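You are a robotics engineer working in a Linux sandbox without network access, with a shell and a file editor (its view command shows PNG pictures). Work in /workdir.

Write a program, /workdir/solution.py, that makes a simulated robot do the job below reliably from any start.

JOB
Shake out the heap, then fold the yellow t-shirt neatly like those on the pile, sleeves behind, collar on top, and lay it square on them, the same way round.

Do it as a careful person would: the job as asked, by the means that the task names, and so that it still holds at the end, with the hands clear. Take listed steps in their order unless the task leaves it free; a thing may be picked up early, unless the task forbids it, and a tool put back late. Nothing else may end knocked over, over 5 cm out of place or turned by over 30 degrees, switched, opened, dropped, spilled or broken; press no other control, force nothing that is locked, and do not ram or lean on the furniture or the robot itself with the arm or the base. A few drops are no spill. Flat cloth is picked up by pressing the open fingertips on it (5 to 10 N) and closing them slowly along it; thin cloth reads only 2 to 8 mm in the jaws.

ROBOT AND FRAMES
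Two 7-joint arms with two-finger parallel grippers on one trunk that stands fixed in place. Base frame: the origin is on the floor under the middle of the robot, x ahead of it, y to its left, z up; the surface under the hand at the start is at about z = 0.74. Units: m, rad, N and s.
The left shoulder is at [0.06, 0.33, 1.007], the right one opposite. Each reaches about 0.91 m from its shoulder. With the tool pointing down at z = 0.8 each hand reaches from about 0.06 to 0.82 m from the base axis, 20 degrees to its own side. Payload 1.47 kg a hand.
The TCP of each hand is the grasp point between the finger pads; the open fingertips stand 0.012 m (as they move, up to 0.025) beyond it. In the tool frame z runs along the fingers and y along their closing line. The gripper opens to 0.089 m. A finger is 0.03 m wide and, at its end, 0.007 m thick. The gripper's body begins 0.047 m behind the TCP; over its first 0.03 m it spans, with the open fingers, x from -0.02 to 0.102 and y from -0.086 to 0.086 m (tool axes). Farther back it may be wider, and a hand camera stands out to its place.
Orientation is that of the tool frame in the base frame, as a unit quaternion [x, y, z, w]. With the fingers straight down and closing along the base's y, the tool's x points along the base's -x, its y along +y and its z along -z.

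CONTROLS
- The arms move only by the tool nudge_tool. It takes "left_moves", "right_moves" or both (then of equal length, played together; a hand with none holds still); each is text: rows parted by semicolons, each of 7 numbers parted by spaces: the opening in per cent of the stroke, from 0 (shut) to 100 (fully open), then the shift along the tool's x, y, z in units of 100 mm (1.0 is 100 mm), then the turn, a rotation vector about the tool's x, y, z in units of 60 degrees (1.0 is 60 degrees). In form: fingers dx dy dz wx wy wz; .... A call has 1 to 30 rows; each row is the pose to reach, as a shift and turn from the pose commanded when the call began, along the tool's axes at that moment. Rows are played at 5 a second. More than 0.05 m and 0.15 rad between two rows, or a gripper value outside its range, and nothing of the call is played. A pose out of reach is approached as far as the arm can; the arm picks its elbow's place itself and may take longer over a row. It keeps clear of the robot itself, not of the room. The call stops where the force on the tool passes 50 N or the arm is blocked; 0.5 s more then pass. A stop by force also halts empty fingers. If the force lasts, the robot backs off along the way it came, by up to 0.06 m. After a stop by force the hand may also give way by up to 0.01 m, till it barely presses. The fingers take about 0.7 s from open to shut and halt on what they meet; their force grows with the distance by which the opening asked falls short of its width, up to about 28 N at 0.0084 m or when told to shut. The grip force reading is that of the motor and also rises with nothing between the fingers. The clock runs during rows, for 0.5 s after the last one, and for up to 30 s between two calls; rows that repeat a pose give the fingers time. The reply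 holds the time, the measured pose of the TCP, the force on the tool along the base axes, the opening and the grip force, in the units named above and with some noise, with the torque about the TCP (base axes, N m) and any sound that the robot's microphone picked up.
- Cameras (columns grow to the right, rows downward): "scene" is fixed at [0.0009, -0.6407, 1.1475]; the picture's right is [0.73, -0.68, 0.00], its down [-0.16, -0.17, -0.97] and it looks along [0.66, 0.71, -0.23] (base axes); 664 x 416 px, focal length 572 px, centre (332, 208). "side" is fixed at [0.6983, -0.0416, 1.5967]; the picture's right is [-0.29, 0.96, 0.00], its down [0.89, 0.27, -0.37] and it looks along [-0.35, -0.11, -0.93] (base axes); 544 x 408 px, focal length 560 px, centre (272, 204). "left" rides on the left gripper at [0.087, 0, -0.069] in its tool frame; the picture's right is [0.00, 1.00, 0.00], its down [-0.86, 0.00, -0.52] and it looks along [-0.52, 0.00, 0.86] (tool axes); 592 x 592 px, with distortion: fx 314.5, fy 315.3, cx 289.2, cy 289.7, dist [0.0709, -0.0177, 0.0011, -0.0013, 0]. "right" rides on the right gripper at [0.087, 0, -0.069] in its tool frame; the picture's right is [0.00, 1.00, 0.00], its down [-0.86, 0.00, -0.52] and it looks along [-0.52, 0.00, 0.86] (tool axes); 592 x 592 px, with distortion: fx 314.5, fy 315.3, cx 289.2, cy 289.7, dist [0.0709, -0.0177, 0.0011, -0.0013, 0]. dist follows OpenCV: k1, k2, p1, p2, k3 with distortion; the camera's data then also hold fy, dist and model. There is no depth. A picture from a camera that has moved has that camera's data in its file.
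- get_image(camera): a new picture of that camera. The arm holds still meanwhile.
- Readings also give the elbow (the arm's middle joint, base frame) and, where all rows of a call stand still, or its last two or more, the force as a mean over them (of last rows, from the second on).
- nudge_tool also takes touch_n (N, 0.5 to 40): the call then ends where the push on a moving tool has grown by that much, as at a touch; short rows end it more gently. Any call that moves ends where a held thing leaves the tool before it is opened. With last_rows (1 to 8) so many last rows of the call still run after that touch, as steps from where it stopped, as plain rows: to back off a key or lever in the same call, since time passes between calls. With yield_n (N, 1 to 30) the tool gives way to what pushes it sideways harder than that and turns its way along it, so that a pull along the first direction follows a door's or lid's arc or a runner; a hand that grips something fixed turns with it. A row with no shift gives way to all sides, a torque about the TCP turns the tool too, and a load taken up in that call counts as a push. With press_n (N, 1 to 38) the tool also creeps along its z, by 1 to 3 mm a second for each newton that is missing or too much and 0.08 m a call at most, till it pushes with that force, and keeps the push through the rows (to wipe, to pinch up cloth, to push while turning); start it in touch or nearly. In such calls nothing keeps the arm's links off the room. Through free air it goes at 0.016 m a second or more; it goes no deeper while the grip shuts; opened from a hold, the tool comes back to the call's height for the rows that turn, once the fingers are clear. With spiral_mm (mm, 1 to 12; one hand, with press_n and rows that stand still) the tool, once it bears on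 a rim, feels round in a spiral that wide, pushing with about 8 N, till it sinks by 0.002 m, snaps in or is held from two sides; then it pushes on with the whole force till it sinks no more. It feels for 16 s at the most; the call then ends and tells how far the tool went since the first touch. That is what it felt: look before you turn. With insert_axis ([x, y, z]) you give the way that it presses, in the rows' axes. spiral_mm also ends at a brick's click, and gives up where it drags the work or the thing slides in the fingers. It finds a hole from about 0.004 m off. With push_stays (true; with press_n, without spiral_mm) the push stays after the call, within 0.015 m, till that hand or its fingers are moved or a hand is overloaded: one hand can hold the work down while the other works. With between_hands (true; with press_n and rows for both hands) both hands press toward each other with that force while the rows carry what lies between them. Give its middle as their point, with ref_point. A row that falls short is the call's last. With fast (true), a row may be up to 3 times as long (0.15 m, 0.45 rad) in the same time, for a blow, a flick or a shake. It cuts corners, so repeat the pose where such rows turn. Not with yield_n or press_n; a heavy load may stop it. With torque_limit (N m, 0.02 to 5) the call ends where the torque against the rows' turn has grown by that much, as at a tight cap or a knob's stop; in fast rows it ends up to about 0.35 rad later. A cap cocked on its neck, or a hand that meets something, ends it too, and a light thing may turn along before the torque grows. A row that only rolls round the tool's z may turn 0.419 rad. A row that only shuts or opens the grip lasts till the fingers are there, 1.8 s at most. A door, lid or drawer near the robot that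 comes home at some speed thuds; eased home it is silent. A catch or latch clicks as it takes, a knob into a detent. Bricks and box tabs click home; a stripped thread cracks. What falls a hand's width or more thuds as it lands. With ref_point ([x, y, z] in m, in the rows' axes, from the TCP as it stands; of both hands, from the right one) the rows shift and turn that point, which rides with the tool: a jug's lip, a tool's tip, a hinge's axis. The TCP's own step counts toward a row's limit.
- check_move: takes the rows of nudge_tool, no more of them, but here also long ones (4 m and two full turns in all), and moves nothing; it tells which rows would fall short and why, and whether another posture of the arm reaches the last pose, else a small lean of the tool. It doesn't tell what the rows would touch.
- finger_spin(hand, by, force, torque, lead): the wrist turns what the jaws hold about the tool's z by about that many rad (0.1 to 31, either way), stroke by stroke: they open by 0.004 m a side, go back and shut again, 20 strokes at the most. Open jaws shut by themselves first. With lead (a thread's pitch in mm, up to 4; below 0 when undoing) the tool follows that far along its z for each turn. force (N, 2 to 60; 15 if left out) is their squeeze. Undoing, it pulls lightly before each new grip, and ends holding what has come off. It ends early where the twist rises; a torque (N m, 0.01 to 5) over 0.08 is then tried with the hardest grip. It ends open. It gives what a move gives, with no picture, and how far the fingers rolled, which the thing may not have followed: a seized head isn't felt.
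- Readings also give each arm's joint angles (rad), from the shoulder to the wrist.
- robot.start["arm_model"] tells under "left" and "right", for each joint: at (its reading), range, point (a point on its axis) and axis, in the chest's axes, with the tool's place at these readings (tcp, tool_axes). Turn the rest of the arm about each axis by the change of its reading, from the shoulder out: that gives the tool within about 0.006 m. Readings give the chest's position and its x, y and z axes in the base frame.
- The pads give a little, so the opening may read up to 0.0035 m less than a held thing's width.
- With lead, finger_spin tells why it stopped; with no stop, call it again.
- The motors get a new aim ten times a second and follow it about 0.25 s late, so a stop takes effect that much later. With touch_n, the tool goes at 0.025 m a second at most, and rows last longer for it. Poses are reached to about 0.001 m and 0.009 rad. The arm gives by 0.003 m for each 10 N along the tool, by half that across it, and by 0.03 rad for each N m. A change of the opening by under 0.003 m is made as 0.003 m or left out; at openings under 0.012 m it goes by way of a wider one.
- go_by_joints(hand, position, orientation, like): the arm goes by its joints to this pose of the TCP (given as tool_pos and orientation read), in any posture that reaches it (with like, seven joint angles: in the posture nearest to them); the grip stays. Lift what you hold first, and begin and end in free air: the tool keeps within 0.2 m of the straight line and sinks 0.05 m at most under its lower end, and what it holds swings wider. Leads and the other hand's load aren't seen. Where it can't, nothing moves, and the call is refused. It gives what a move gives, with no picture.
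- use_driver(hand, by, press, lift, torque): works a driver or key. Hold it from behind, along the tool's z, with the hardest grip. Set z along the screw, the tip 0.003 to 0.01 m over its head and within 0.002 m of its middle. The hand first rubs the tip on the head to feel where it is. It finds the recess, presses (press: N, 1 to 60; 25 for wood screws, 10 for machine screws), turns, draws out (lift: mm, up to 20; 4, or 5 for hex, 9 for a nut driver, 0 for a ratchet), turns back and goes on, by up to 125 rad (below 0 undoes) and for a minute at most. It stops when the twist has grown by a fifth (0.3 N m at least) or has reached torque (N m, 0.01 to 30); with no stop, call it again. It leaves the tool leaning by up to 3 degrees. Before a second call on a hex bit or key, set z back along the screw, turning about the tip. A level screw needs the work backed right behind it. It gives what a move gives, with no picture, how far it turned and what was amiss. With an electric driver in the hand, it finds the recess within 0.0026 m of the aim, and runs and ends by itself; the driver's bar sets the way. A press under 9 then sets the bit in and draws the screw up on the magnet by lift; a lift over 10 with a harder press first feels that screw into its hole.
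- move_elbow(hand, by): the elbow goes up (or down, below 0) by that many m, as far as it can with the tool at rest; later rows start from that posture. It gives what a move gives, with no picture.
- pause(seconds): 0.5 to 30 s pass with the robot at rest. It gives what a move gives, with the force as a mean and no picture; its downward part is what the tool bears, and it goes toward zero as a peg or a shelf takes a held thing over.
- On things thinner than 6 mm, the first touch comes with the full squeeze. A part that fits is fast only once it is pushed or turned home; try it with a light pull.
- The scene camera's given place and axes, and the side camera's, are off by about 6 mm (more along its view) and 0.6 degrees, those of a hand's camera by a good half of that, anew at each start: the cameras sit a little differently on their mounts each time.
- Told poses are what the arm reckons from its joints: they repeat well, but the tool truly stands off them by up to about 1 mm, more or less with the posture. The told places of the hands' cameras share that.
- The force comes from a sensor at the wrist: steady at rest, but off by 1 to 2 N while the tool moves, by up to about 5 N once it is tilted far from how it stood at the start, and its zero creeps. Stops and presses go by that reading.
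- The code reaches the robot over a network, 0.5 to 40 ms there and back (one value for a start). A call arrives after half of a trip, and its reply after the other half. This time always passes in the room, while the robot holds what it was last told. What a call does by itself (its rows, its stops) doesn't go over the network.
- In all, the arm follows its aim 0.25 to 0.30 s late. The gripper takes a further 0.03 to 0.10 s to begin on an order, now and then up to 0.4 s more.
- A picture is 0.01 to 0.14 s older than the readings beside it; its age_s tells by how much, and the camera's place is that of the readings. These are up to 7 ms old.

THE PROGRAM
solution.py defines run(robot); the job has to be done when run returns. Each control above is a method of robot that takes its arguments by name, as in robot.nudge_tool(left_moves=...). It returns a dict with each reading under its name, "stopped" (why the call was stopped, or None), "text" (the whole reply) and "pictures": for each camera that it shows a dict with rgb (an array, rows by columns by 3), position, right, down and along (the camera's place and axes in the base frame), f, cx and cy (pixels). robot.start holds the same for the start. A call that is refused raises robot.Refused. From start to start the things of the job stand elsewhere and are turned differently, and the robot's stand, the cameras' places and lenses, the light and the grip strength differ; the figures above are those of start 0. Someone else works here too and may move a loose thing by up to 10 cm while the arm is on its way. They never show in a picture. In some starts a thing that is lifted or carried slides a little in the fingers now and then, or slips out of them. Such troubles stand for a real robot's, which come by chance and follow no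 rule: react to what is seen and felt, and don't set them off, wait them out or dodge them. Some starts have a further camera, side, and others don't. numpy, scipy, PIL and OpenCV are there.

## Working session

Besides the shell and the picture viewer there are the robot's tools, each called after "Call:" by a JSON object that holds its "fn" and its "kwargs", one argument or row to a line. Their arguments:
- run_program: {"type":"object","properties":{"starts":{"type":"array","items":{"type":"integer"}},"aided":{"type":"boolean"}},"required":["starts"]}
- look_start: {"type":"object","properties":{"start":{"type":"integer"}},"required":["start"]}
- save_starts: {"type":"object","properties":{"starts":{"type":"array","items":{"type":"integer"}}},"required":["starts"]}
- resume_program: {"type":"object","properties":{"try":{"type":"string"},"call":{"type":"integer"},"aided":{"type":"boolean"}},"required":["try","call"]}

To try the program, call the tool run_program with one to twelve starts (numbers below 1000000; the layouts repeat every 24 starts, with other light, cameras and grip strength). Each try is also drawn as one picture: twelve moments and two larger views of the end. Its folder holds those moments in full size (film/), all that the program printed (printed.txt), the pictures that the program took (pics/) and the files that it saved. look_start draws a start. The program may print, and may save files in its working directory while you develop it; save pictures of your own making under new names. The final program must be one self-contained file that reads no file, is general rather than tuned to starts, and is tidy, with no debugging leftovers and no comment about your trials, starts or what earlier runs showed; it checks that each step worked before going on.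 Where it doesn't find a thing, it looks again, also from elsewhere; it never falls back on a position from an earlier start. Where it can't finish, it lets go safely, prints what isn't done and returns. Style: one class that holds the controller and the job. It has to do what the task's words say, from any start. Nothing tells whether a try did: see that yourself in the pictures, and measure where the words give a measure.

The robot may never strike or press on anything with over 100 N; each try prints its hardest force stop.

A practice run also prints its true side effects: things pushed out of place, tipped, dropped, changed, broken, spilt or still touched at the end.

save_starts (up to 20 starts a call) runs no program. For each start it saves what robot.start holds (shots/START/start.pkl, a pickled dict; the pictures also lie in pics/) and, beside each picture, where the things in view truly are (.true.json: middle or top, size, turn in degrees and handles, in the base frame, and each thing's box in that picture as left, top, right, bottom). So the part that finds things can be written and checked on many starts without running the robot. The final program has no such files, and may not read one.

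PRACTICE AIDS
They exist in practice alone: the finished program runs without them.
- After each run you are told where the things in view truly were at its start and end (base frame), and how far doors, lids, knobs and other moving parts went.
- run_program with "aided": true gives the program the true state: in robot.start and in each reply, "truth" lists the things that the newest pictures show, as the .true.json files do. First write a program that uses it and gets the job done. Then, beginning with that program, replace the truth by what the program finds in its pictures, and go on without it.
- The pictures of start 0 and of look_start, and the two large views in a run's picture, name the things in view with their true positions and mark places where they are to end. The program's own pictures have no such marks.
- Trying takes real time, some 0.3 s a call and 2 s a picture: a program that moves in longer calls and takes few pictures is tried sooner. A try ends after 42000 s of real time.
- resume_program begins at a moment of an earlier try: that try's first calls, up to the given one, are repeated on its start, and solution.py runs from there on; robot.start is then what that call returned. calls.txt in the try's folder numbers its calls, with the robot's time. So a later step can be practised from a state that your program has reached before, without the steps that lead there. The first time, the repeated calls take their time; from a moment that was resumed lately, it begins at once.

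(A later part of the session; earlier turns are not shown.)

View /workdir/v/all_left.png

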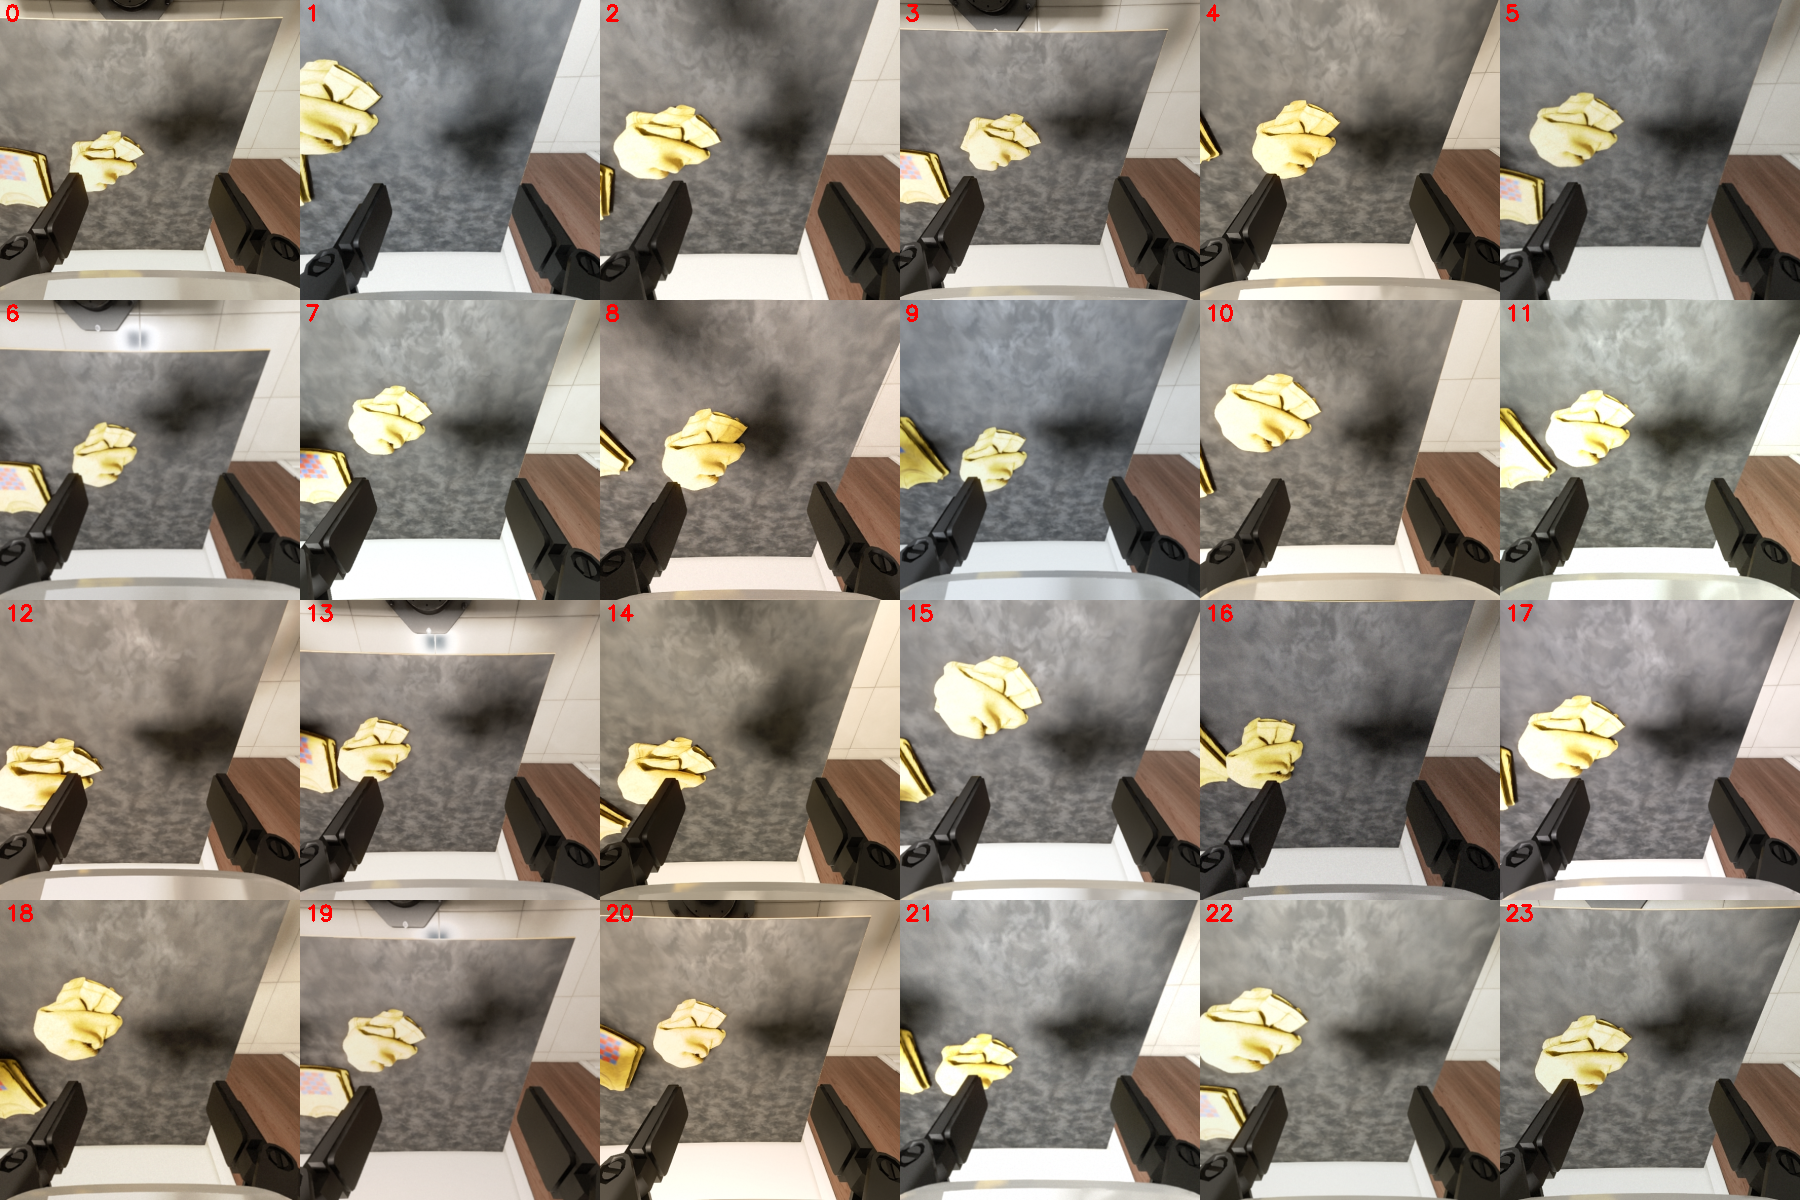

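View /workdir/v/all_right.png

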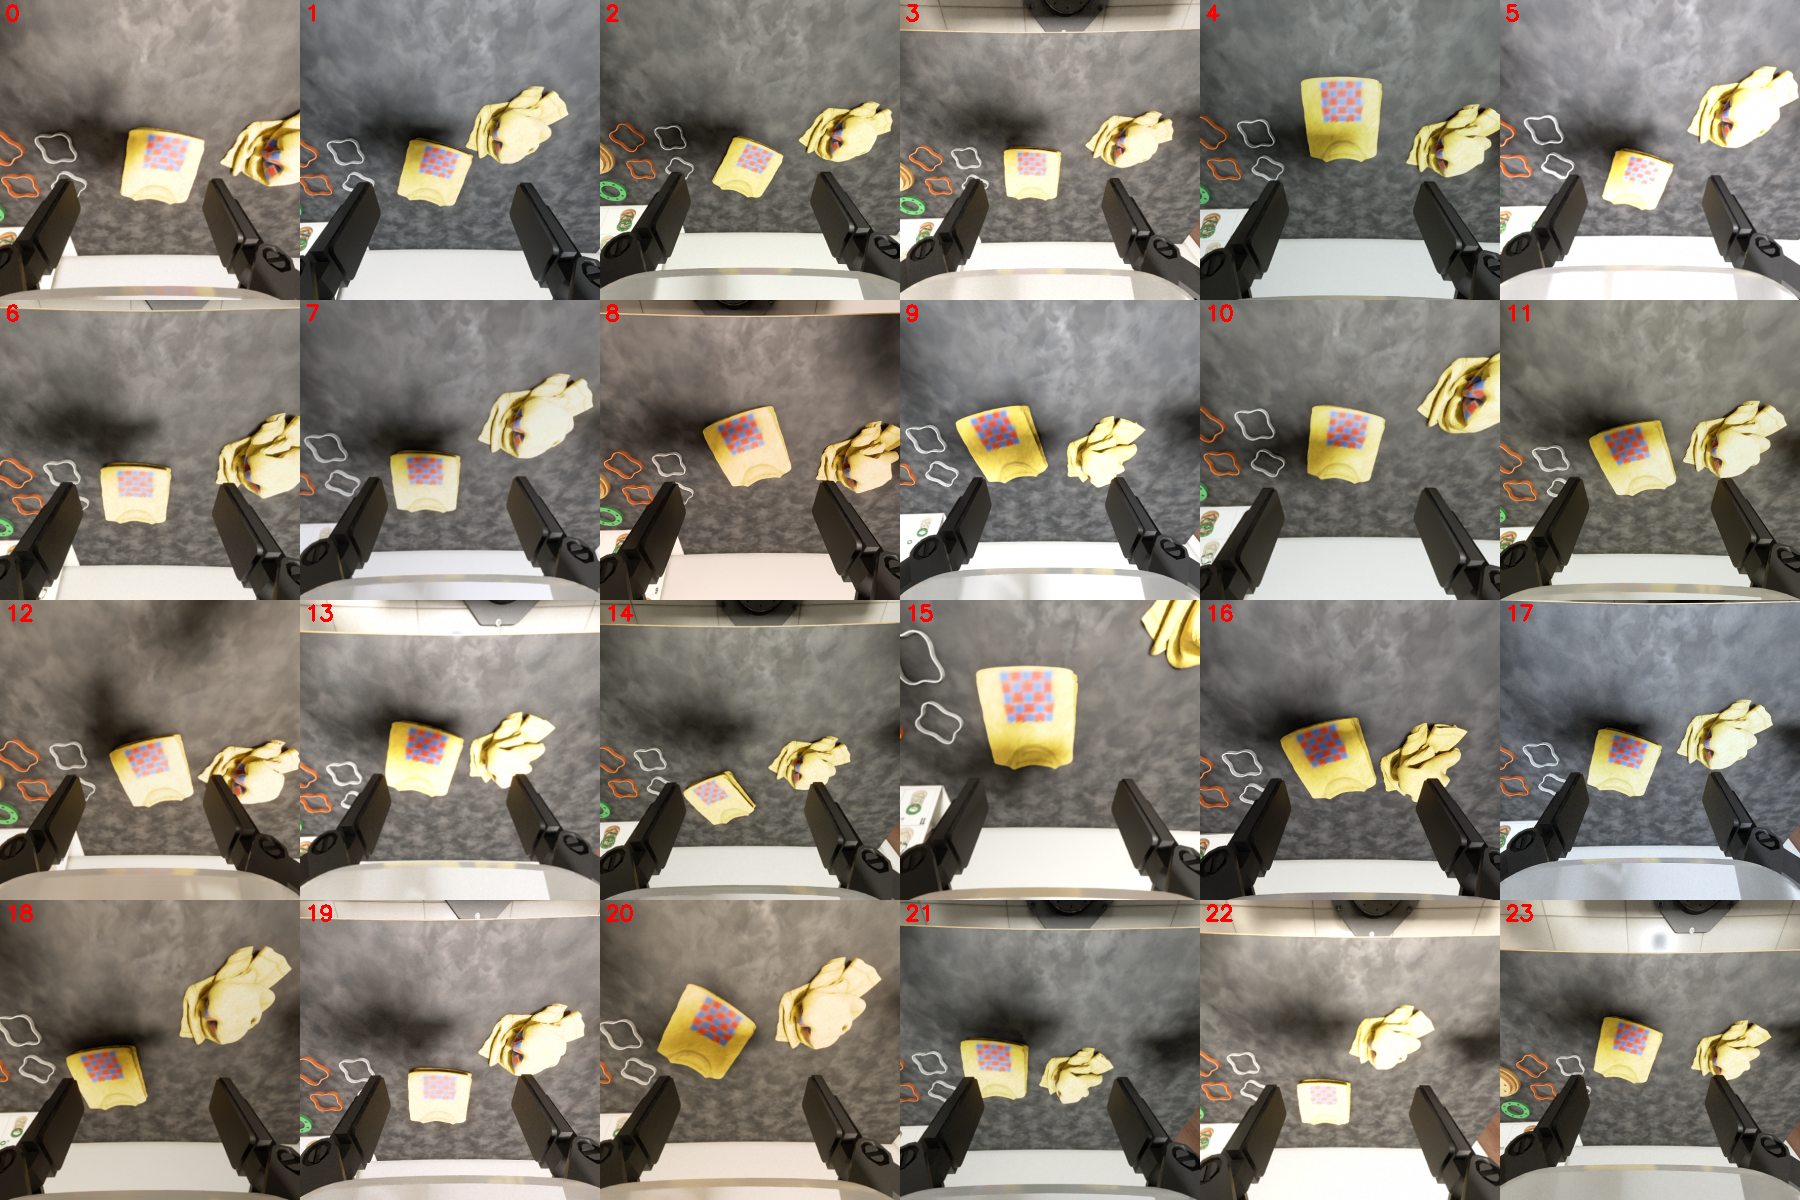

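View /workdir/v/all_side.png

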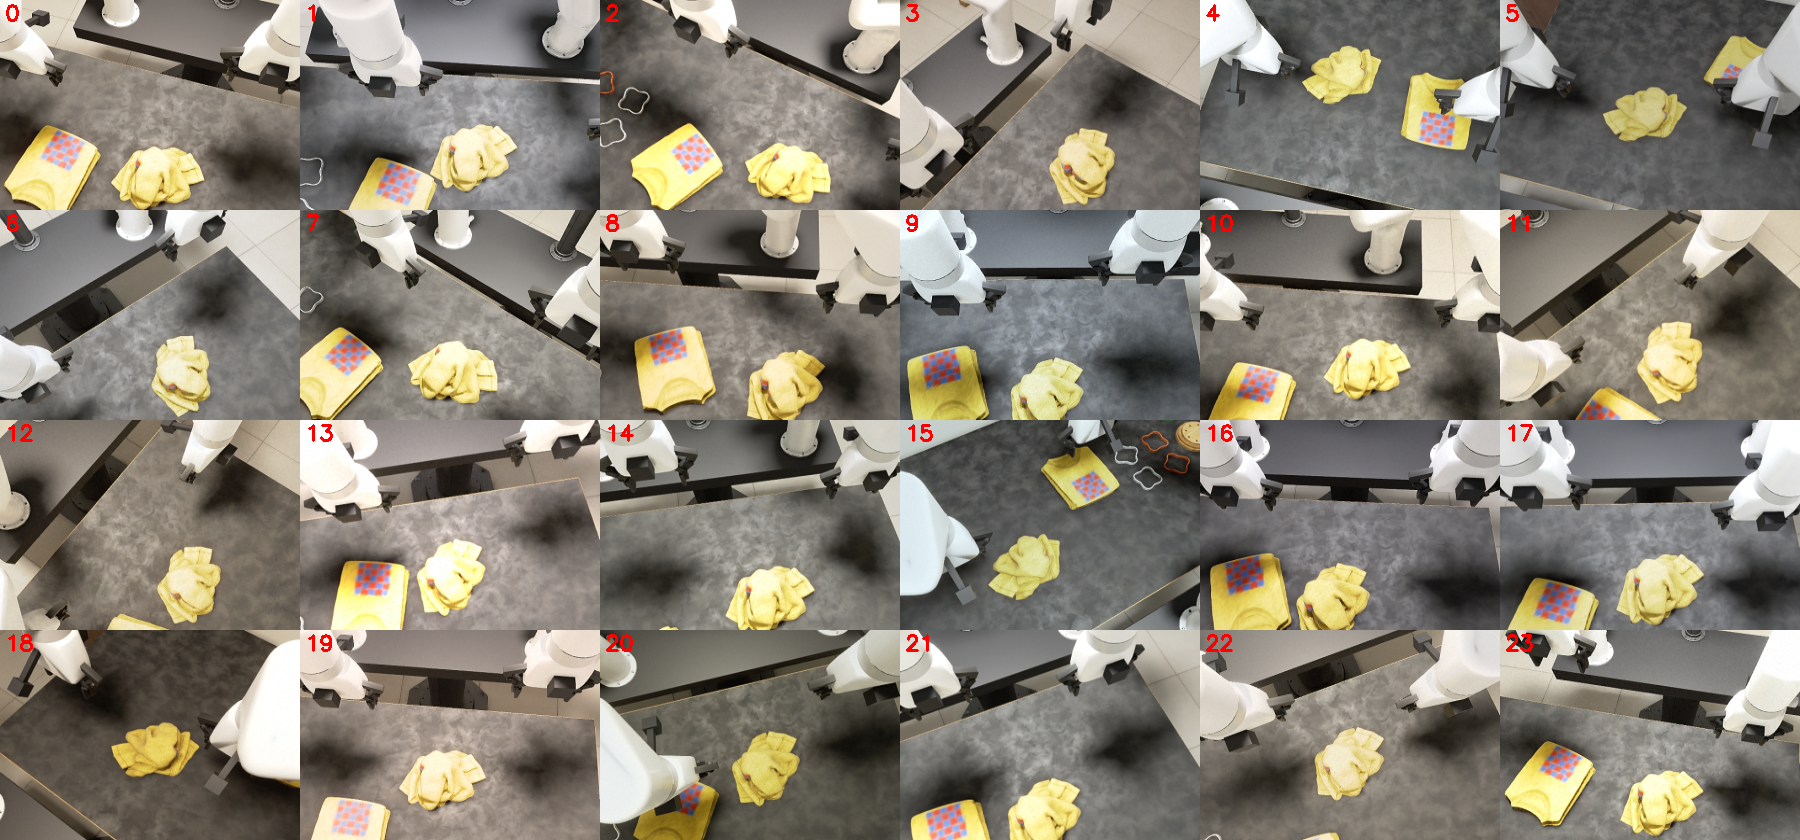

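```bash
mkdir -p /workdir/dev; cd /workdir; cat > dev/base.py <<'E'
import numpy as np, cv2, json, pickle, time
from scipy.spatial.transform import Rotation as Rot, Slerp

HANDS=('left','right')
def down(yaw=0.0, pitch=0.0, roll=0.0):
    """yaw about z (deg), pitch>0 leans fingers away from camera side (outward)."""
    return Rot.from_euler('z',yaw,degrees=True)*Rot.from_euler('y',-pitch,degrees=True)*Rot.from_euler('x',roll,degrees=True)*Rot.from_quat([0,1,0,0])
CAM_POS=np.array([0.087,0,-0.069]); CAM_TILT=31.2
class Base:
    def __init__(s,robot):
        s.r=robot; s.st=robot.start; s.n=0
        s.open={h:(100.0 if s.st[h+'_finger_gap']>0.08 else (0.0 if s.st[h+'_finger_gap']<0.012 else s.st[h+'_finger_gap']/0.00089)) for h in HANDS}
        s.t0=time.time()
    def pos(s,h): return np.array(s.st[h+'_tool_pos'],float)
    def rot(s,h): return Rot.from_quat(s.st[h+'_orientation'])
    def log(s,*a): print('[%.1f|%.0f]'%(s.st['t'],time.time()-s.t0),*a,flush=True)
    def rows(s,h,path):
        p0,r0=s.pos(h),s.rot(h); out=[]
        for p,r,o in path:
            d=r0.inv().apply(np.asarray(p)-p0)/0.1
            w=(r0.inv()*r).as_rotvec()/(np.pi/3)
            out.append('%.1f %.4f %.4f %.4f %.4f %.4f %.4f'%(o,*d,*w))
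        return '; '.join(out)
    def play(s,paths,**kw):
        n=max(len(p) for p in paths.values())
        paths={h:p+[p[-1]]*(n-len(p)) for h,p in paths.items()}
        i=0
        while i<n:
            j=min(n,i+30)
            turn=max((s.rot(h).inv()*p[k][1]).magnitude() for h,p in paths.items() for k in range(i,j))
            if turn>2.9: j=min(j,i+18)
            a={h+'_moves':s.rows(h,p[i:j]) for h,p in paths.items()}
            s.st=s.r.nudge_tool(**a,**kw)
            for h,p in paths.items(): s.open[h]=p[j-1][2]
            if s.st['stopped']:
                s.log('stopped:',s.st['stopped']); return False
            i=j
        return True
    def go(s,step=0.045,turn=0.13,kw={},**tg):
        """tg: hand -> list of waypoints (pos, rot or None, opening or None) or a single one"""
        tg={h:(v if isinstance(v,list) else [v]) for h,v in tg.items()}
        cur={h:(s.pos(h),s.rot(h),s.open[h]) for h in tg}; paths={h:[] for h in tg}
        for k in range(max(len(v) for v in tg.values())):
            nxt={}
            for h,v in tg.items():
                w=tuple(v[min(k,len(v)-1)])+(None,None)
                nxt[h]=(cur[h][0] if w[0] is None else np.array(w[0],float),cur[h][1] if w[1] is None else w[1],cur[h][2] if w[2] is None else w[2])
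            n=max(max(1,int(np.ceil(np.linalg.norm(nxt[h][0]-cur[h][0])/step)),int(np.ceil((cur[h][1].inv()*nxt[h][1]).magnitude()/turn))) for h in tg)
            for h in tg:
                rv=(cur[h][1].inv()*nxt[h][1]).as_rotvec()
                for i in range(1,n+1):
                    u=i/n
                    paths[h].append((cur[h][0]+(nxt[h][0]-cur[h][0])*u,cur[h][1]*Rot.from_rotvec(rv*u),cur[h][2]+(nxt[h][2]-cur[h][2])*u))
            cur=nxt
        ok=s.play(paths,**kw)
        for h in tg:
            e=np.linalg.norm(s.pos(h)-cur[h][0])
            if e>0.006 and not kw: s.log('short',h,round(e,3),s.pos(h),cur[h][0].round(3))
        return ok
    def grip(s,n=1,kw={},**o):
        return s.play({h:[(s.pos(h),s.rot(h),s.open[h]+(v-s.open[h])*(i+1)/n) for i in range(n)] for h,v in o.items()},**kw)
    def shot(s,cam,tag=''):
        r=s.r.get_image(camera=cam); s.st=r; p=r['pictures'][cam]
        s.n+=1
        tr=[t for t in r.get('truth',[]) if 'painting' in t['name']]
        s.log('shot',s.n,cam,tag,tr[0] if tr else '')
        pickle.dump({'pic':p,'state':{k:v for k,v in r.items() if k!='pictures'}},open('shot_%03d_%s_%s.pkl'%(s.n,cam,tag),'wb'))
        return p
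    def show(s,tag=''):
        s.log(tag,{h:(s.st[h+'_tool_pos'],s.st[h+'_force'],s.st[h+'_finger_gap'],s.st[h+'_grip_force']) for h in HANDS})
    def truth(s):
        return [t for t in s.st['truth'] if 'painting' in t['name']][0]
E
cat > dev/e1.py <<'E'
def run(robot):
    s=Base(robot)
    t=s.truth(); c=np.array(t['centre'])
    s.go(left=([c[0]-0.05,c[1],1.15],down(0,-25)),right=([0.35,-0.45,1.1],down()))
    s.show('view'); print(s.st['text']); print(s.st['pictures'].keys())
    s.shot('left','top')
    s.go(left=[([c[0],c[1],0.95],down()),([c[0],c[1],0.9],down())])
    s.shot('left','near')
    s.go(left=([c[0],c[1],0.80],down(),70)); s.show('down')
    s.grip(left=0); s.show('shut')
    s.go(left=[([c[0],c[1],1.0],down()),([0.5,0.1,1.35],down())]); s.show('up')
    s.shot('scene','hang')
    s.shot('side','hang')
    s.go(right=([0.4,-0.3,1.15],down(70,58))); s.show('look')
    s.shot('right','hang')
    p=s.pos('left'); r=s.rot('left')
    path=[]
    for k in range(4): path+=[(p+[0,0,-0.14],r,0),(p,r,0)]
    s.play({'left':path},fast=True); s.show('shaken')
    s.shot('right','shaken')
    s.st=robot.pause(seconds=2); s.show('paused')
    s.shot('right','rest')
    s.shot('scene','rest')
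E
cat dev/base.py dev/e1.py > solution.py
```

```text
(no output)
```

Call:
{"fn": "run_program", "kwargs": {
  "starts": [0],
  "aided": true
}}

```text
start 0: the program crashed; ended at 2 s after 2 calls; force stops 0; side effects: none; picture: runs/003_start0/film.png
truly, at the start (base frame, m): yellow painting t-shirt middle [0.581, -0.052, 0.772], its own corners (two of the hem, then the upper outer ends) [[0.66, -0.063, 0.741], [0.587, -0.057, 0.741], [0.551, 0.054, 0.741], [0.621, -0.138, 0.741]], the middle of its top edge [0.503, -0.015, 0.745], 21% lying open; folded yellow t-shirt middle [0.646, -0.321, 0.771], turned -99.0 degrees; folded yellow t-shirt middle [0.656, -0.324, 0.75], turned -101.0 degrees; white wavy ring middle [0.59, -0.567, 0.745], turned -38.0 degrees; white wavy ring middle [0.71, -0.567, 0.745], turned -83.0 degrees; orange wavy ring middle [0.59, -0.692, 0.745], turned -97.0 degrees
truly, at the end (base frame, m): yellow painting t-shirt middle [0.581, -0.052, 0.772], its own corners (two of the hem, then the upper outer ends) [[0.66, -0.063, 0.741], [0.587, -0.057, 0.741], [0.551, 0.054, 0.741], [0.621, -0.138, 0.741]], the middle of its top edge [0.503, -0.015, 0.745], 21% lying open; white wavy ring middle [0.59, -0.567, 0.745], turned -38.0 degrees; folded yellow t-shirt middle [0.646, -0.321, 0.771], turned -99.0 degrees; folded yellow t-shirt middle [0.656, -0.324, 0.75], turned -101.0 degrees
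[1.8|3] short left 0.065 [ 0.4863 -0.0117  1.1243] [ 0.531 -0.052  1.15 ]
[1.8|3] short right 0.035 [ 0.3735 -0.4311  1.0824] [ 0.35 -0.45  1.1 ]
[1.8|3] view {'left': ([0.4863, -0.0117, 1.1243], [-0.4, -0.3, 0.4], 0.0888, 0.0), 'right': ([0.3735, -0.4311, 1.0824], [0.0, 0.3, 0.2], 0.0888, 0.1)}
t: 1.8
left_tool_pos: [0.4863, -0.0117, 1.1243]
left_orientation: [-0.001, 0.989, 0.001, -0.151]
left_force: [-0.4, -0.3, 0.4]
left_torque: [0.04, -0.06, -0.01]
left_finger_gap: 0.0888
left_grip_force: 0.0
left_joint angles: [0.579, 0.777, 0.021, 0.419, 0.19, 2.194, -2.452]
left_elbow: [0.2619, 0.196, 1.1789]
left hand out of reach, approached as far as the arm can: row 4 (row 4: the arm is stretched; short by 0.022 m and 0.052 rad)
right_tool_pos: [0.3735, -0.4311, 1.0824]
right_orientation: [0.001, 1.0, 0.0, 0.001]
right_force: [0.0, 0.3, 0.2]
right_torque: [-0.05, 0.01, -0.01]
right_finger_gap: 0.0888
right_grip_force: 0.1
right_joint angles: [0.93, -0.869, -0.77, 2.14, -0.565, 1.684, -2.841]
right_elbow: [-0.0302, -0.5119, 1.225]
left joints allow a turn about the tool's z of: [0.524, -5.585]
right joints allow a turn about the tool's z of: [6.283, -1.047]
chest position: [0.0001, -0.0, 1.0069]
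chest axes: [[1.0, -0.0001, 0.0], [0.0001, 1.0, 0.0], [0.0, 0.0, 1.0]]
dict_keys([])
Traceback (most recent call last):
  File "solution.py", line 78, in run
    s.shot('left','top')
    ~~~~~~^^^^^^^^^^^^^^
  File "solution.py", line 66, in shot
    s.log('shot',s.n,cam,tag,tr[0] if tr else '')
    ~~~~~^^^^^^^^^^^^^^^^^^^^^^^^^^^^^^^^^^^^^^^^
  File "solution.py", line 16, in log
    def log(s,*a): print('[%.1f|%.0f]'%(s.st['t'],time.time()-s.t0),*a,flush=True)
                                        ~~~~^^^^^
KeyError: 't'
```

```bash
cd /workdir; ls -R runs/003_start0 | head -40; cat runs/003_start0/calls.txt; cat > dev/kin.py <<'E'
import numpy as np, pickle
from scipy.spatial.transform import Rotation as Rot
D=pickle.load(open('/workdir/shots/0/start.pkl','rb'))
class Arm:
    def __init__(s,h,d=D):
        m=d['arm_model'][h]; s.at=np.array(m['at']); s.rng=np.array(m['range']); o=np.array(d['chest position'])
        s.pt=np.array(m['point'])+o; s.ax=np.array(m['axis']); s.ax/=np.linalg.norm(s.ax,axis=1)[:,None]
        s.tcp=np.array(m['tcp'])+o; s.R=Rot.from_matrix(np.array(m['tool_axes']).T).as_matrix()
    def fk(s,q):
        R=np.eye(3); t=np.zeros(3); P=[];A=[]
        Rs=Rot.from_rotvec(s.ax*(q-s.at)[:,None]).as_matrix()
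        for i in range(7):
            P.append(R@s.pt[i]+t); A.append(R@s.ax[i])
            t=t+R@(s.pt[i]-Rs[i]@s.pt[i]); R=R@Rs[i]
        return R@s.tcp+t,R@s.R,np.array(P),np.array(A)
    def ik(s,p,R,q=None,it=60):
        q=s.at.copy() if q is None else np.array(q,float)
        for k in range(it):
            x,Rx,P,A=s.fk(q)
            e=np.r_[p-x,0.3*Rot.from_matrix(R@Rx.T).as_rotvec()]
            if np.linalg.norm(e)<2e-4: break
            J=np.r_[np.cross(A,x-P).T,0.3*A.T]
            dq=J.T@np.linalg.solve(J@J.T+4e-4*np.eye(6),e)
            dq*=min(1,0.3/np.abs(dq).max())
            q=q+dq; q[:6]=np.clip(q[:6],s.rng[:6,0],s.rng[:6,1])
        return q,np.linalg.norm(e)
if __name__=='__main__':
    from base import down
    a=Arm('left')
    x,R,P,A=a.fk(np.zeros(7)); print(x.round(3),R.round(2),P.round(3),A.round(2))
    for z in (0.75,0.8,0.9,1.0,1.1,1.2,1.3,1.4,1.5,1.6):
        out=[]
        for pitch in (-20,0,15,30,45,60,75,90,120):
            q=None; best=None
            for r in np.arange(0.4,1.0,0.01):
                q,e=a.ik(np.array([0.06+r,0.33,z]),down(180,-pitch).as_matrix(),q)
                if e<1e-3: best=r
                elif best: break
            out.append('%d:%.2f'%(pitch,best or 0))
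        print(z,*out)
E
cd dev; python3 kin.py
```

```text
runs/003_start0:
calls.txt
film
film.png
pics
printed.txt
solution.py

runs/003_start0/film:
00_0s.png
01_0s.png
02_0s.png
03_0s.png
04_0s.png
05_0s.png
06_2s.png
07_2s.png
08_2s.png
09_2s.png
10_2s.png
11_2s.png

runs/003_start0/pics:
000_left.json
000_left.png
000_right.json
000_right.png
000_scene.json
000_scene.png
000_side.json
000_side.png
002_left.json
002_left.png
1 1.8 s nudge_tool
2 1.8 s get_image
[-0.041  0.33   1.889] [[-1. -0. -0.]
 [ 0. -1.  0.]
 [-0.  0.  1.]] [[ 0.06   0.33   1.007]
 [ 0.06   0.33   1.007]
 [ 0.06   0.33   1.3  ]
 [ 0.113  0.33   1.3  ]
 [ 0.035  0.33   1.642]
 [ 0.035  0.33   1.642]
 [-0.041  0.33   1.739]] [[ 0.  0. -1.]
 [ 0.  1.  0.]
 [ 0. -0. -1.]
 [ 0.  1. -0.]
 [ 0. -0. -1.]
 [ 0.  1. -0.]
 [ 0. -0. -1.]]
0.75 -20:0.63 0:0.72 15:0.78 30:0.83 45:0.74 60:0.83 75:0.85 90:0.80 120:0.81
0.8 -20:0.63 0:0.72 15:0.78 30:0.83 45:0.72 60:0.83 75:0.86 90:0.83 120:0.84
0.9 -20:0.61 0:0.71 15:0.77 30:0.83 45:0.87 60:0.81 75:0.87 90:0.88 120:0.87
1.0 -20:0.58 0:0.68 15:0.75 30:0.81 45:0.86 60:0.89 75:0.86 90:0.89 120:0.89
1.1 -20:0.53 0:0.63 15:0.70 30:0.78 45:0.84 60:0.88 75:0.82 90:0.88 120:0.89
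1.2 -20:0.45 0:0.55 15:0.64 30:0.72 45:0.79 60:0.85 75:0.88 90:0.64 120:0.57
1.3 -20:0.00 0:0.43 15:0.53 30:0.63 45:0.72 60:0.79 75:0.84 90:0.85 120:0.85
1.4 -20:0.00 0:0.00 15:0.00 30:0.50 45:0.62 60:0.71 75:0.78 90:0.81 120:0.48
1.5 -20:0.00 0:0.00 15:0.00 30:0.00 45:0.44 60:0.59 75:0.69 90:0.74 120:0.54
1.6 -20:0.00 0:0.00 15:0.00 30:0.00 45:0.00 60:0.00 75:0.54 90:0.63 120:0.55
```

```bash
cd /workdir; python3 - <<'E'
s=open('dev/base.py').read()
s=s.replace("r=s.r.get_image(camera=cam); s.st=r; p=","r=s.r.get_image(camera=cam); s.tr=r.get('truth'); p=")
s=s.replace("'state':{k:v for k,v in r.items() if k!='pictures'}}","'state':{k:v for k,v in s.st.items() if k!='pictures'},'truth':r.get('truth')}")
s=s.replace("s.t0=time.time()\n","s.t0=time.time(); s.tr=s.st.get('truth')\n",1)
s=s.replace("for t in s.st['truth'] if","for t in s.tr if")
open('dev/base.py','w').write(s)
E
cat > dev/e1.py <<'E'
def run(robot):
    s=Base(robot)
    t=s.truth(); c=np.array(t['centre'])
    s.go(left=[([0.45,0.2,1.05],down(90)),([c[0]-0.05,c[1],1.15],down(170,-31))],right=([0.35,-0.45,1.1],down(-90)))
    s.show('view')
    s.shot('left','top')
    s.go(left=[([c[0],c[1],0.95],down(150)),([c[0],c[1],0.9],down(150))])
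    s.shot('left','near')
    s.go(left=([c[0],c[1],0.80],None,70)); s.show('down')
    s.grip(left=0); s.show('shut')
    s.go(left=[([c[0],c[1],1.0],down(150)),([0.55,0.1,1.45],down(150,-70))]); s.show('up')
    s.shot('scene','hang')
    s.shot('side','hang')
    s.go(right=([0.4,-0.3,1.1],down(-110,-110))); s.show('look')
    s.shot('right','hang')
    p=s.pos('left'); r=s.rot('left')
    path=[]
    for k in range(4): path+=[(p+[0,0,-0.14],r,0),(p,r,0)]
    s.play({'left':path},fast=True); s.show('shaken')
    s.shot('right','shaken')
    s.st=robot.pause(seconds=2); s.show('paused')
    s.shot('right','rest')
    s.shot('scene','rest')
E
cat dev/base.py dev/e1.py > solution.py
```

```text
(no output)
```

Call:
{"fn": "run_program", "kwargs": {
  "starts": [0],
  "aided": true
}}

```text
start 0: the program ran to its end; ended at 24 s after 17 calls; force stops 0; side effects: paint tee is still touched; picture: runs/004_start0/film.png
truly, at the start (base frame, m): yellow painting t-shirt middle [0.581, -0.052, 0.772], its own corners (two of the hem, then the upper outer ends) [[0.66, -0.063, 0.741], [0.587, -0.057, 0.741], [0.551, 0.054, 0.741], [0.621, -0.138, 0.741]], the middle of its top edge [0.503, -0.015, 0.745], 21% lying open; folded yellow t-shirt middle [0.646, -0.321, 0.771], turned -99.0 degrees; folded yellow t-shirt middle [0.656, -0.324, 0.75], turned -101.0 degrees; white wavy ring middle [0.59, -0.567, 0.745], turned -38.0 degrees; white wavy ring middle [0.71, -0.567, 0.745], turned -83.0 degrees; orange wavy ring middle [0.59, -0.692, 0.745], turned -97.0 degrees
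truly, at the end (base frame, m): yellow painting t-shirt middle [0.596, 0.081, 1.381], its own corners (two of the hem, then the upper outer ends) [[0.623, 0.08, 1.313], [0.619, 0.059, 1.378], [0.593, 0.077, 1.283], [0.629, 0.125, 1.233]], the middle of its top edge [0.565, 0.046, 1.296], 11% lying open; folded yellow t-shirt middle [0.646, -0.321, 0.771], turned -99.0 degrees; folded yellow t-shirt middle [0.656, -0.324, 0.75], turned -101.0 degrees
ners': [[0.638, 0.076, 1.333], [0.616, 0.049, 1.392], [0.598, 0.082, 1.289], [0.661, 0.08, 1.262]], 'lies_open': 0.12, 'neck': [0.568, 0.048, 1.302]}
[15.4|210] shot 4 side hang {'name': 'yellow painting t-shirt', 'centre': [0.599, 0.072, 1.389], 'corners': [[0.548, 0.044, 1.416], [0.627, -0.032, 1.304], [0.671, 0.122, 1.341], [0.543, 0.119, 1.413]], 'top_z': 1.479, 'own_corners': [[0.638, 0.075, 1.333], [0.616, 0.049, 1.392], [0.598, 0.079, 1.289], [0.659, 0.08, 1.263]], 'lies_open': 0.11, 'neck': [0.568, 0.049, 1.302]}
[19.1|287] look {'left': ([0.5509, 0.0997, 1.4499], [0.2, 1.4, -1.3], 0.0107, 28.2), 'right': ([0.3994, -0.3001, 1.0999], [2.4, 2.0, -2.5], 0.0888, 0.1)}
[19.1|289] shot 5 right hang {'name': 'yellow painting t-shirt', 'centre': [0.599, 0.072, 1.389], 'corners': [[0.53, 0.108, 1.432], [0.614, -0.034, 1.307], [0.648, -0.001, 1.3], [0.669, 0.127, 1.346]], 'top_z': 1.479, 'own_corners': [[0.637, 0.077, 1.333], [0.615, 0.049, 1.392], [0.601, 0.082, 1.289], [0.661, 0.081, 1.263]], 'lies_open': 0.11, 'neck': [0.567, 0.046, 1.302]}
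[21.8|349] shaken {'left': ([0.5499, 0.1007, 1.4534], [0.2, 2.0, -1.5], 0.0104, 28.0), 'right': ([0.3997, -0.3, 1.0998], [1.9, 1.9, -2.2], 0.0888, 0.1)}
[21.8|350] shot 6 right shaken {'name': 'yellow painting t-shirt', 'centre': [0.592, 0.088, 1.389], 'corners': [[0.528, 0.11, 1.438], [0.553, 0.039, 1.434], [0.659, 0.062, 1.269], [0.613, 0.17, 1.392]], 'top_z': 1.481, 'own_corners': [[0.627, 0.095, 1.321], [0.617, 0.067, 1.383], [0.581, 0.093, 1.293], [0.598, 0.136, 1.249]], 'lies_open': 0.09, 'neck': [0.556, 0.063, 1.305]}
[24.3|397] paused {'left': ([0.5506, 0.0997, 1.4499], [0.2, 1.8, -1.3], 0.0104, 28.0), 'right': ([0.3996, -0.3, 1.0997], [2.4, 1.8, -2.2], 0.0888, 0.1)}
[24.3|399] shot 7 right rest {'name': 'yellow painting t-shirt', 'centre': [0.596, 0.081, 1.381], 'corners': [[0.531, 0.108, 1.432], [0.635, -0.005, 1.295], [0.662, -0.004, 1.285], [0.611, 0.161, 1.317]], 'top_z': 1.475, 'own_corners': [[0.623, 0.08, 1.313], [0.619, 0.059, 1.378], [0.593, 0.077, 1.283], [0.629, 0.126, 1.233]], 'lies_open': 0.11, 'neck': [0.565, 0.047, 1.296]}
[24.3|400] shot 8 scene rest {'name': 'yellow painting t-shirt', 'centre': [0.596, 0.081, 1.381], 'corners': [[0.531, 0.108, 1.432], [0.643, -0.008, 1.285], [0.662, -0.004, 1.285], [0.611, 0.161, 1.316]], 'top_z': 1.475, 'own_corners': [[0.623, 0.08, 1.313], [0.619, 0.059, 1.378], [0.593, 0.077, 1.283], [0.629, 0.125, 1.233]], 'lies_open': 0.11, 'neck': [0.565, 0.047, 1.296]}
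```

View /workdir/runs/004_start0/film.png

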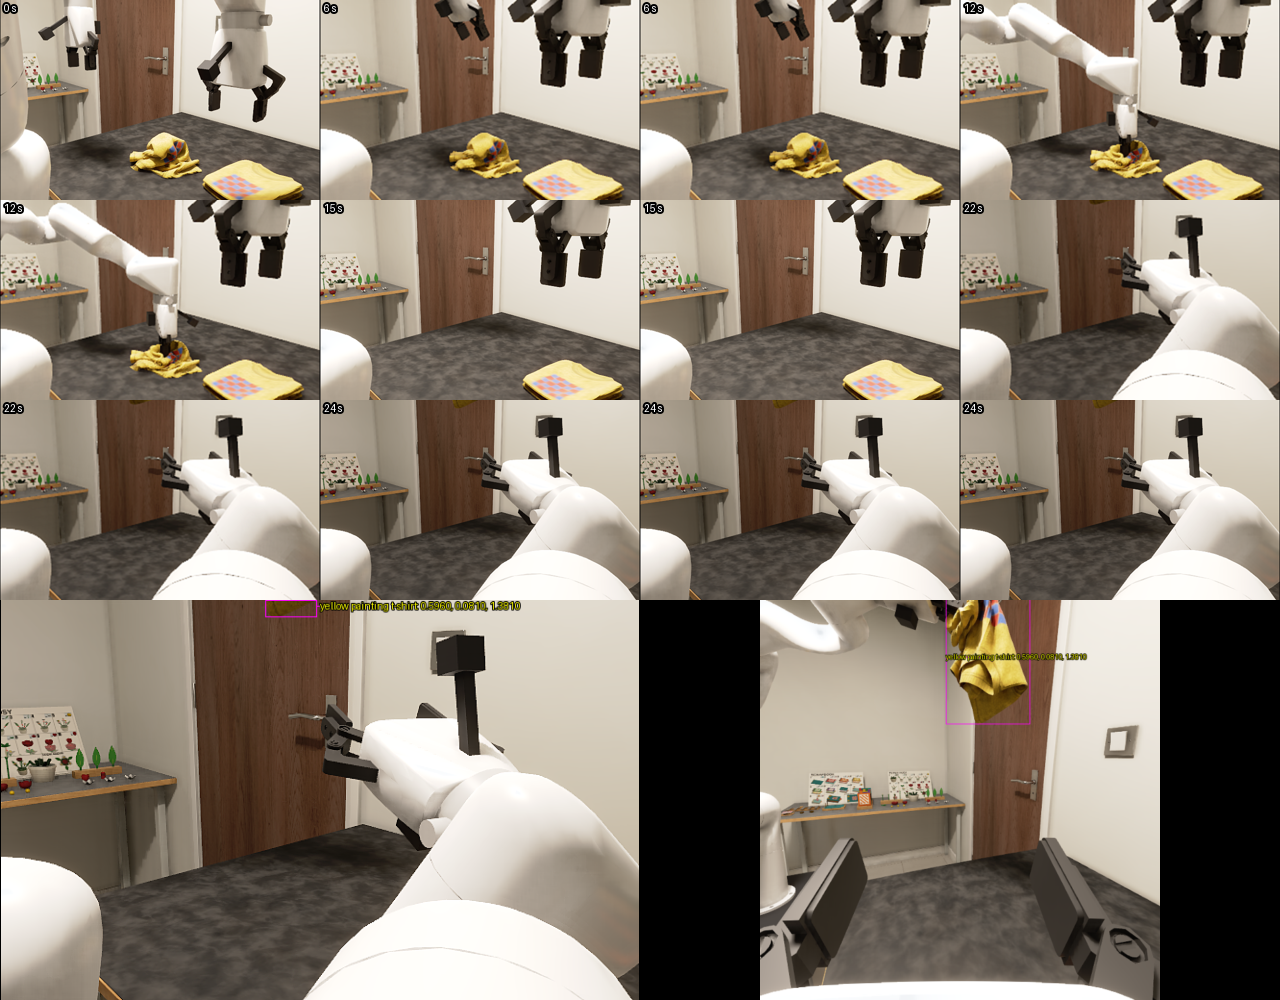

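```bash
cd /workdir; cut -c1-220 runs/004_start0/printed.txt; ls runs/004_start0 runs/004_start0/pics; cat runs/004_start0/calls.txt
```

```text
[6.4|16] view {'left': ([0.5311, -0.0527, 1.1496], [0.2, 0.6, -0.1], 0.0888, 0.1), 'right': ([0.3497, -0.4505, 1.1003], [0.1, 0.1, 0.4], 0.0888, 0.1)}
[6.4|17] shot 1 left top {'name': 'yellow painting t-shirt', 'centre': [0.581, -0.052, 0.772], 'corners': [[0.492, 0.009, 0.742], [0.633, -0.163, 0.743], [0.671, -0.121, 0.743], [0.556, 0.073, 0.749]], 'top_z': 0.851, 'o
[8.4|23] shot 2 left near {'name': 'yellow painting t-shirt', 'centre': [0.581, -0.052, 0.772], 'corners': [[0.492, 0.009, 0.742], [0.633, -0.163, 0.743], [0.671, -0.121, 0.743], [0.556, 0.073, 0.749]], 'top_z': 0.851, '
[9.8|42] down {'left': ([0.5806, -0.0519, 0.7999], [0.0, -0.6, 0.9], 0.0625, 0.0), 'right': ([0.3497, -0.4505, 1.1003], [0.1, 0.1, 0.3], 0.0888, 0.0)}
[11.7|108] shut {'left': ([0.5809, -0.0523, 0.8005], [0.3, 0.1, 1.1], 0.0107, 27.6), 'right': ([0.3497, -0.4505, 1.1003], [0.3, 0.2, 0.2], 0.0888, 0.2)}
[15.4|207] up {'left': ([0.5515, 0.0995, 1.4494], [0.7, 1.8, -1.5], 0.0107, 27.6), 'right': ([0.3498, -0.4505, 1.1002], [0.1, 0.0, 0.0], 0.0888, 0.1)}
[15.4|209] shot 3 scene hang {'name': 'yellow painting t-shirt', 'centre': [0.6, 0.072, 1.389], 'corners': [[0.548, 0.044, 1.415], [0.629, -0.031, 1.304], [0.67, 0.123, 1.34], [0.543, 0.119, 1.413]], 'top_z': 1.479, 'own
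[15.4|210] shot 4 side hang {'name': 'yellow painting t-shirt', 'centre': [0.599, 0.072, 1.389], 'corners': [[0.548, 0.044, 1.416], [0.627, -0.032, 1.304], [0.671, 0.122, 1.341], [0.543, 0.119, 1.413]], 'top_z': 1.479, '
[19.1|287] look {'left': ([0.5509, 0.0997, 1.4499], [0.2, 1.4, -1.3], 0.0107, 28.2), 'right': ([0.3994, -0.3001, 1.0999], [2.4, 2.0, -2.5], 0.0888, 0.1)}
[19.1|289] shot 5 right hang {'name': 'yellow painting t-shirt', 'centre': [0.599, 0.072, 1.389], 'corners': [[0.53, 0.108, 1.432], [0.614, -0.034, 1.307], [0.648, -0.001, 1.3], [0.669, 0.127, 1.346]], 'top_z': 1.479, 'o
[21.8|349] shaken {'left': ([0.5499, 0.1007, 1.4534], [0.2, 2.0, -1.5], 0.0104, 28.0), 'right': ([0.3997, -0.3, 1.0998], [1.9, 1.9, -2.2], 0.0888, 0.1)}
[21.8|350] shot 6 right shaken {'name': 'yellow painting t-shirt', 'centre': [0.592, 0.088, 1.389], 'corners': [[0.528, 0.11, 1.438], [0.553, 0.039, 1.434], [0.659, 0.062, 1.269], [0.613, 0.17, 1.392]], 'top_z': 1.481, '
[24.3|397] paused {'left': ([0.5506, 0.0997, 1.4499], [0.2, 1.8, -1.3], 0.0104, 28.0), 'right': ([0.3996, -0.3, 1.0997], [2.4, 1.8, -2.2], 0.0888, 0.1)}
[24.3|399] shot 7 right rest {'name': 'yellow painting t-shirt', 'centre': [0.596, 0.081, 1.381], 'corners': [[0.531, 0.108, 1.432], [0.635, -0.005, 1.295], [0.662, -0.004, 1.285], [0.611, 0.161, 1.317]], 'top_z': 1.475,
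[24.3|400] shot 8 scene rest {'name': 'yellow painting t-shirt', 'centre': [0.596, 0.081, 1.381], 'corners': [[0.531, 0.108, 1.432], [0.643, -0.008, 1.285], [0.662, -0.004, 1.285], [0.611, 0.161, 1.316]], 'top_z': 1.475,
runs/004_start0:
calls.txt
film
film.png
pics
printed.txt
shot_001_left_top.pkl
shot_002_left_near.pkl
shot_003_scene_hang.pkl
shot_004_side_hang.pkl
shot_005_right_hang.pkl
shot_006_right_shaken.pkl
shot_007_right_rest.pkl
shot_008_scene_rest.pkl
solution.py

runs/004_start0/pics:
000_left.json
000_left.png
000_right.json
000_right.png
000_scene.json
000_scene.png
000_side.json
000_side.png
004_left.json
004_left.png
006_left.json
006_left.png
011_scene.json
011_scene.png
012_side.json
012_side.png
014_right.json
014_right.png
017_right.json
017_right.png
019_right.json
019_right.png
020_scene.json
020_scene.png
1 4.3 s nudge_tool
2 6.4 s nudge_tool
3 6.5 s get_image
4 8.4 s nudge_tool
5 8.4 s get_image
6 9.8 s nudge_tool
7 11.7 s nudge_tool
8 15.4 s nudge_tool
9 15.5 s get_image
10 15.5 s get_image
11 19.1 s nudge_tool
12 19.1 s get_image
13 21.8 s nudge_tool
14 21.8 s get_image
15 24.3 s pause
16 24.4 s get_image
17 24.4 s get_image
```

```bash
cd /workdir; cat > dev/mont.py <<'E'
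import sys,cv2,numpy as np,glob
def mont(files,out,cols=3,w=592):
    ims=[]
    for f in files:
        im=cv2.imread(f) if isinstance(f,str) else f
        s=w/im.shape[1]; im=cv2.resize(im,(w,int(im.shape[0]*s)),interpolation=cv2.INTER_AREA)
        if isinstance(f,str): cv2.putText(im,'/'.join(f.split('/')[-3::2])[:-4],(5,16),0,0.5,(0,0,255),1)
        ims.append(im)
    H=max(i.shape[0] for i in ims)
    ims=[np.pad(i,((0,H-i.shape[0]),(0,0),(0,0))) for i in ims]
    while len(ims)%cols: ims.append(ims[0]*0)
    cv2.imwrite(out,np.vstack([np.hstack(ims[i:i+cols]) for i in range(0,len(ims),cols)]))
if __name__=='__main__':
    mont(sys.argv[3:],'/workdir/v/m.png',int(sys.argv[1]),int(sys.argv[2]))
E
python3 dev/mont.py 3 592 runs/004_start0/pics/{004_left,006_left,014_right}.png
```

```text
(no output)
```

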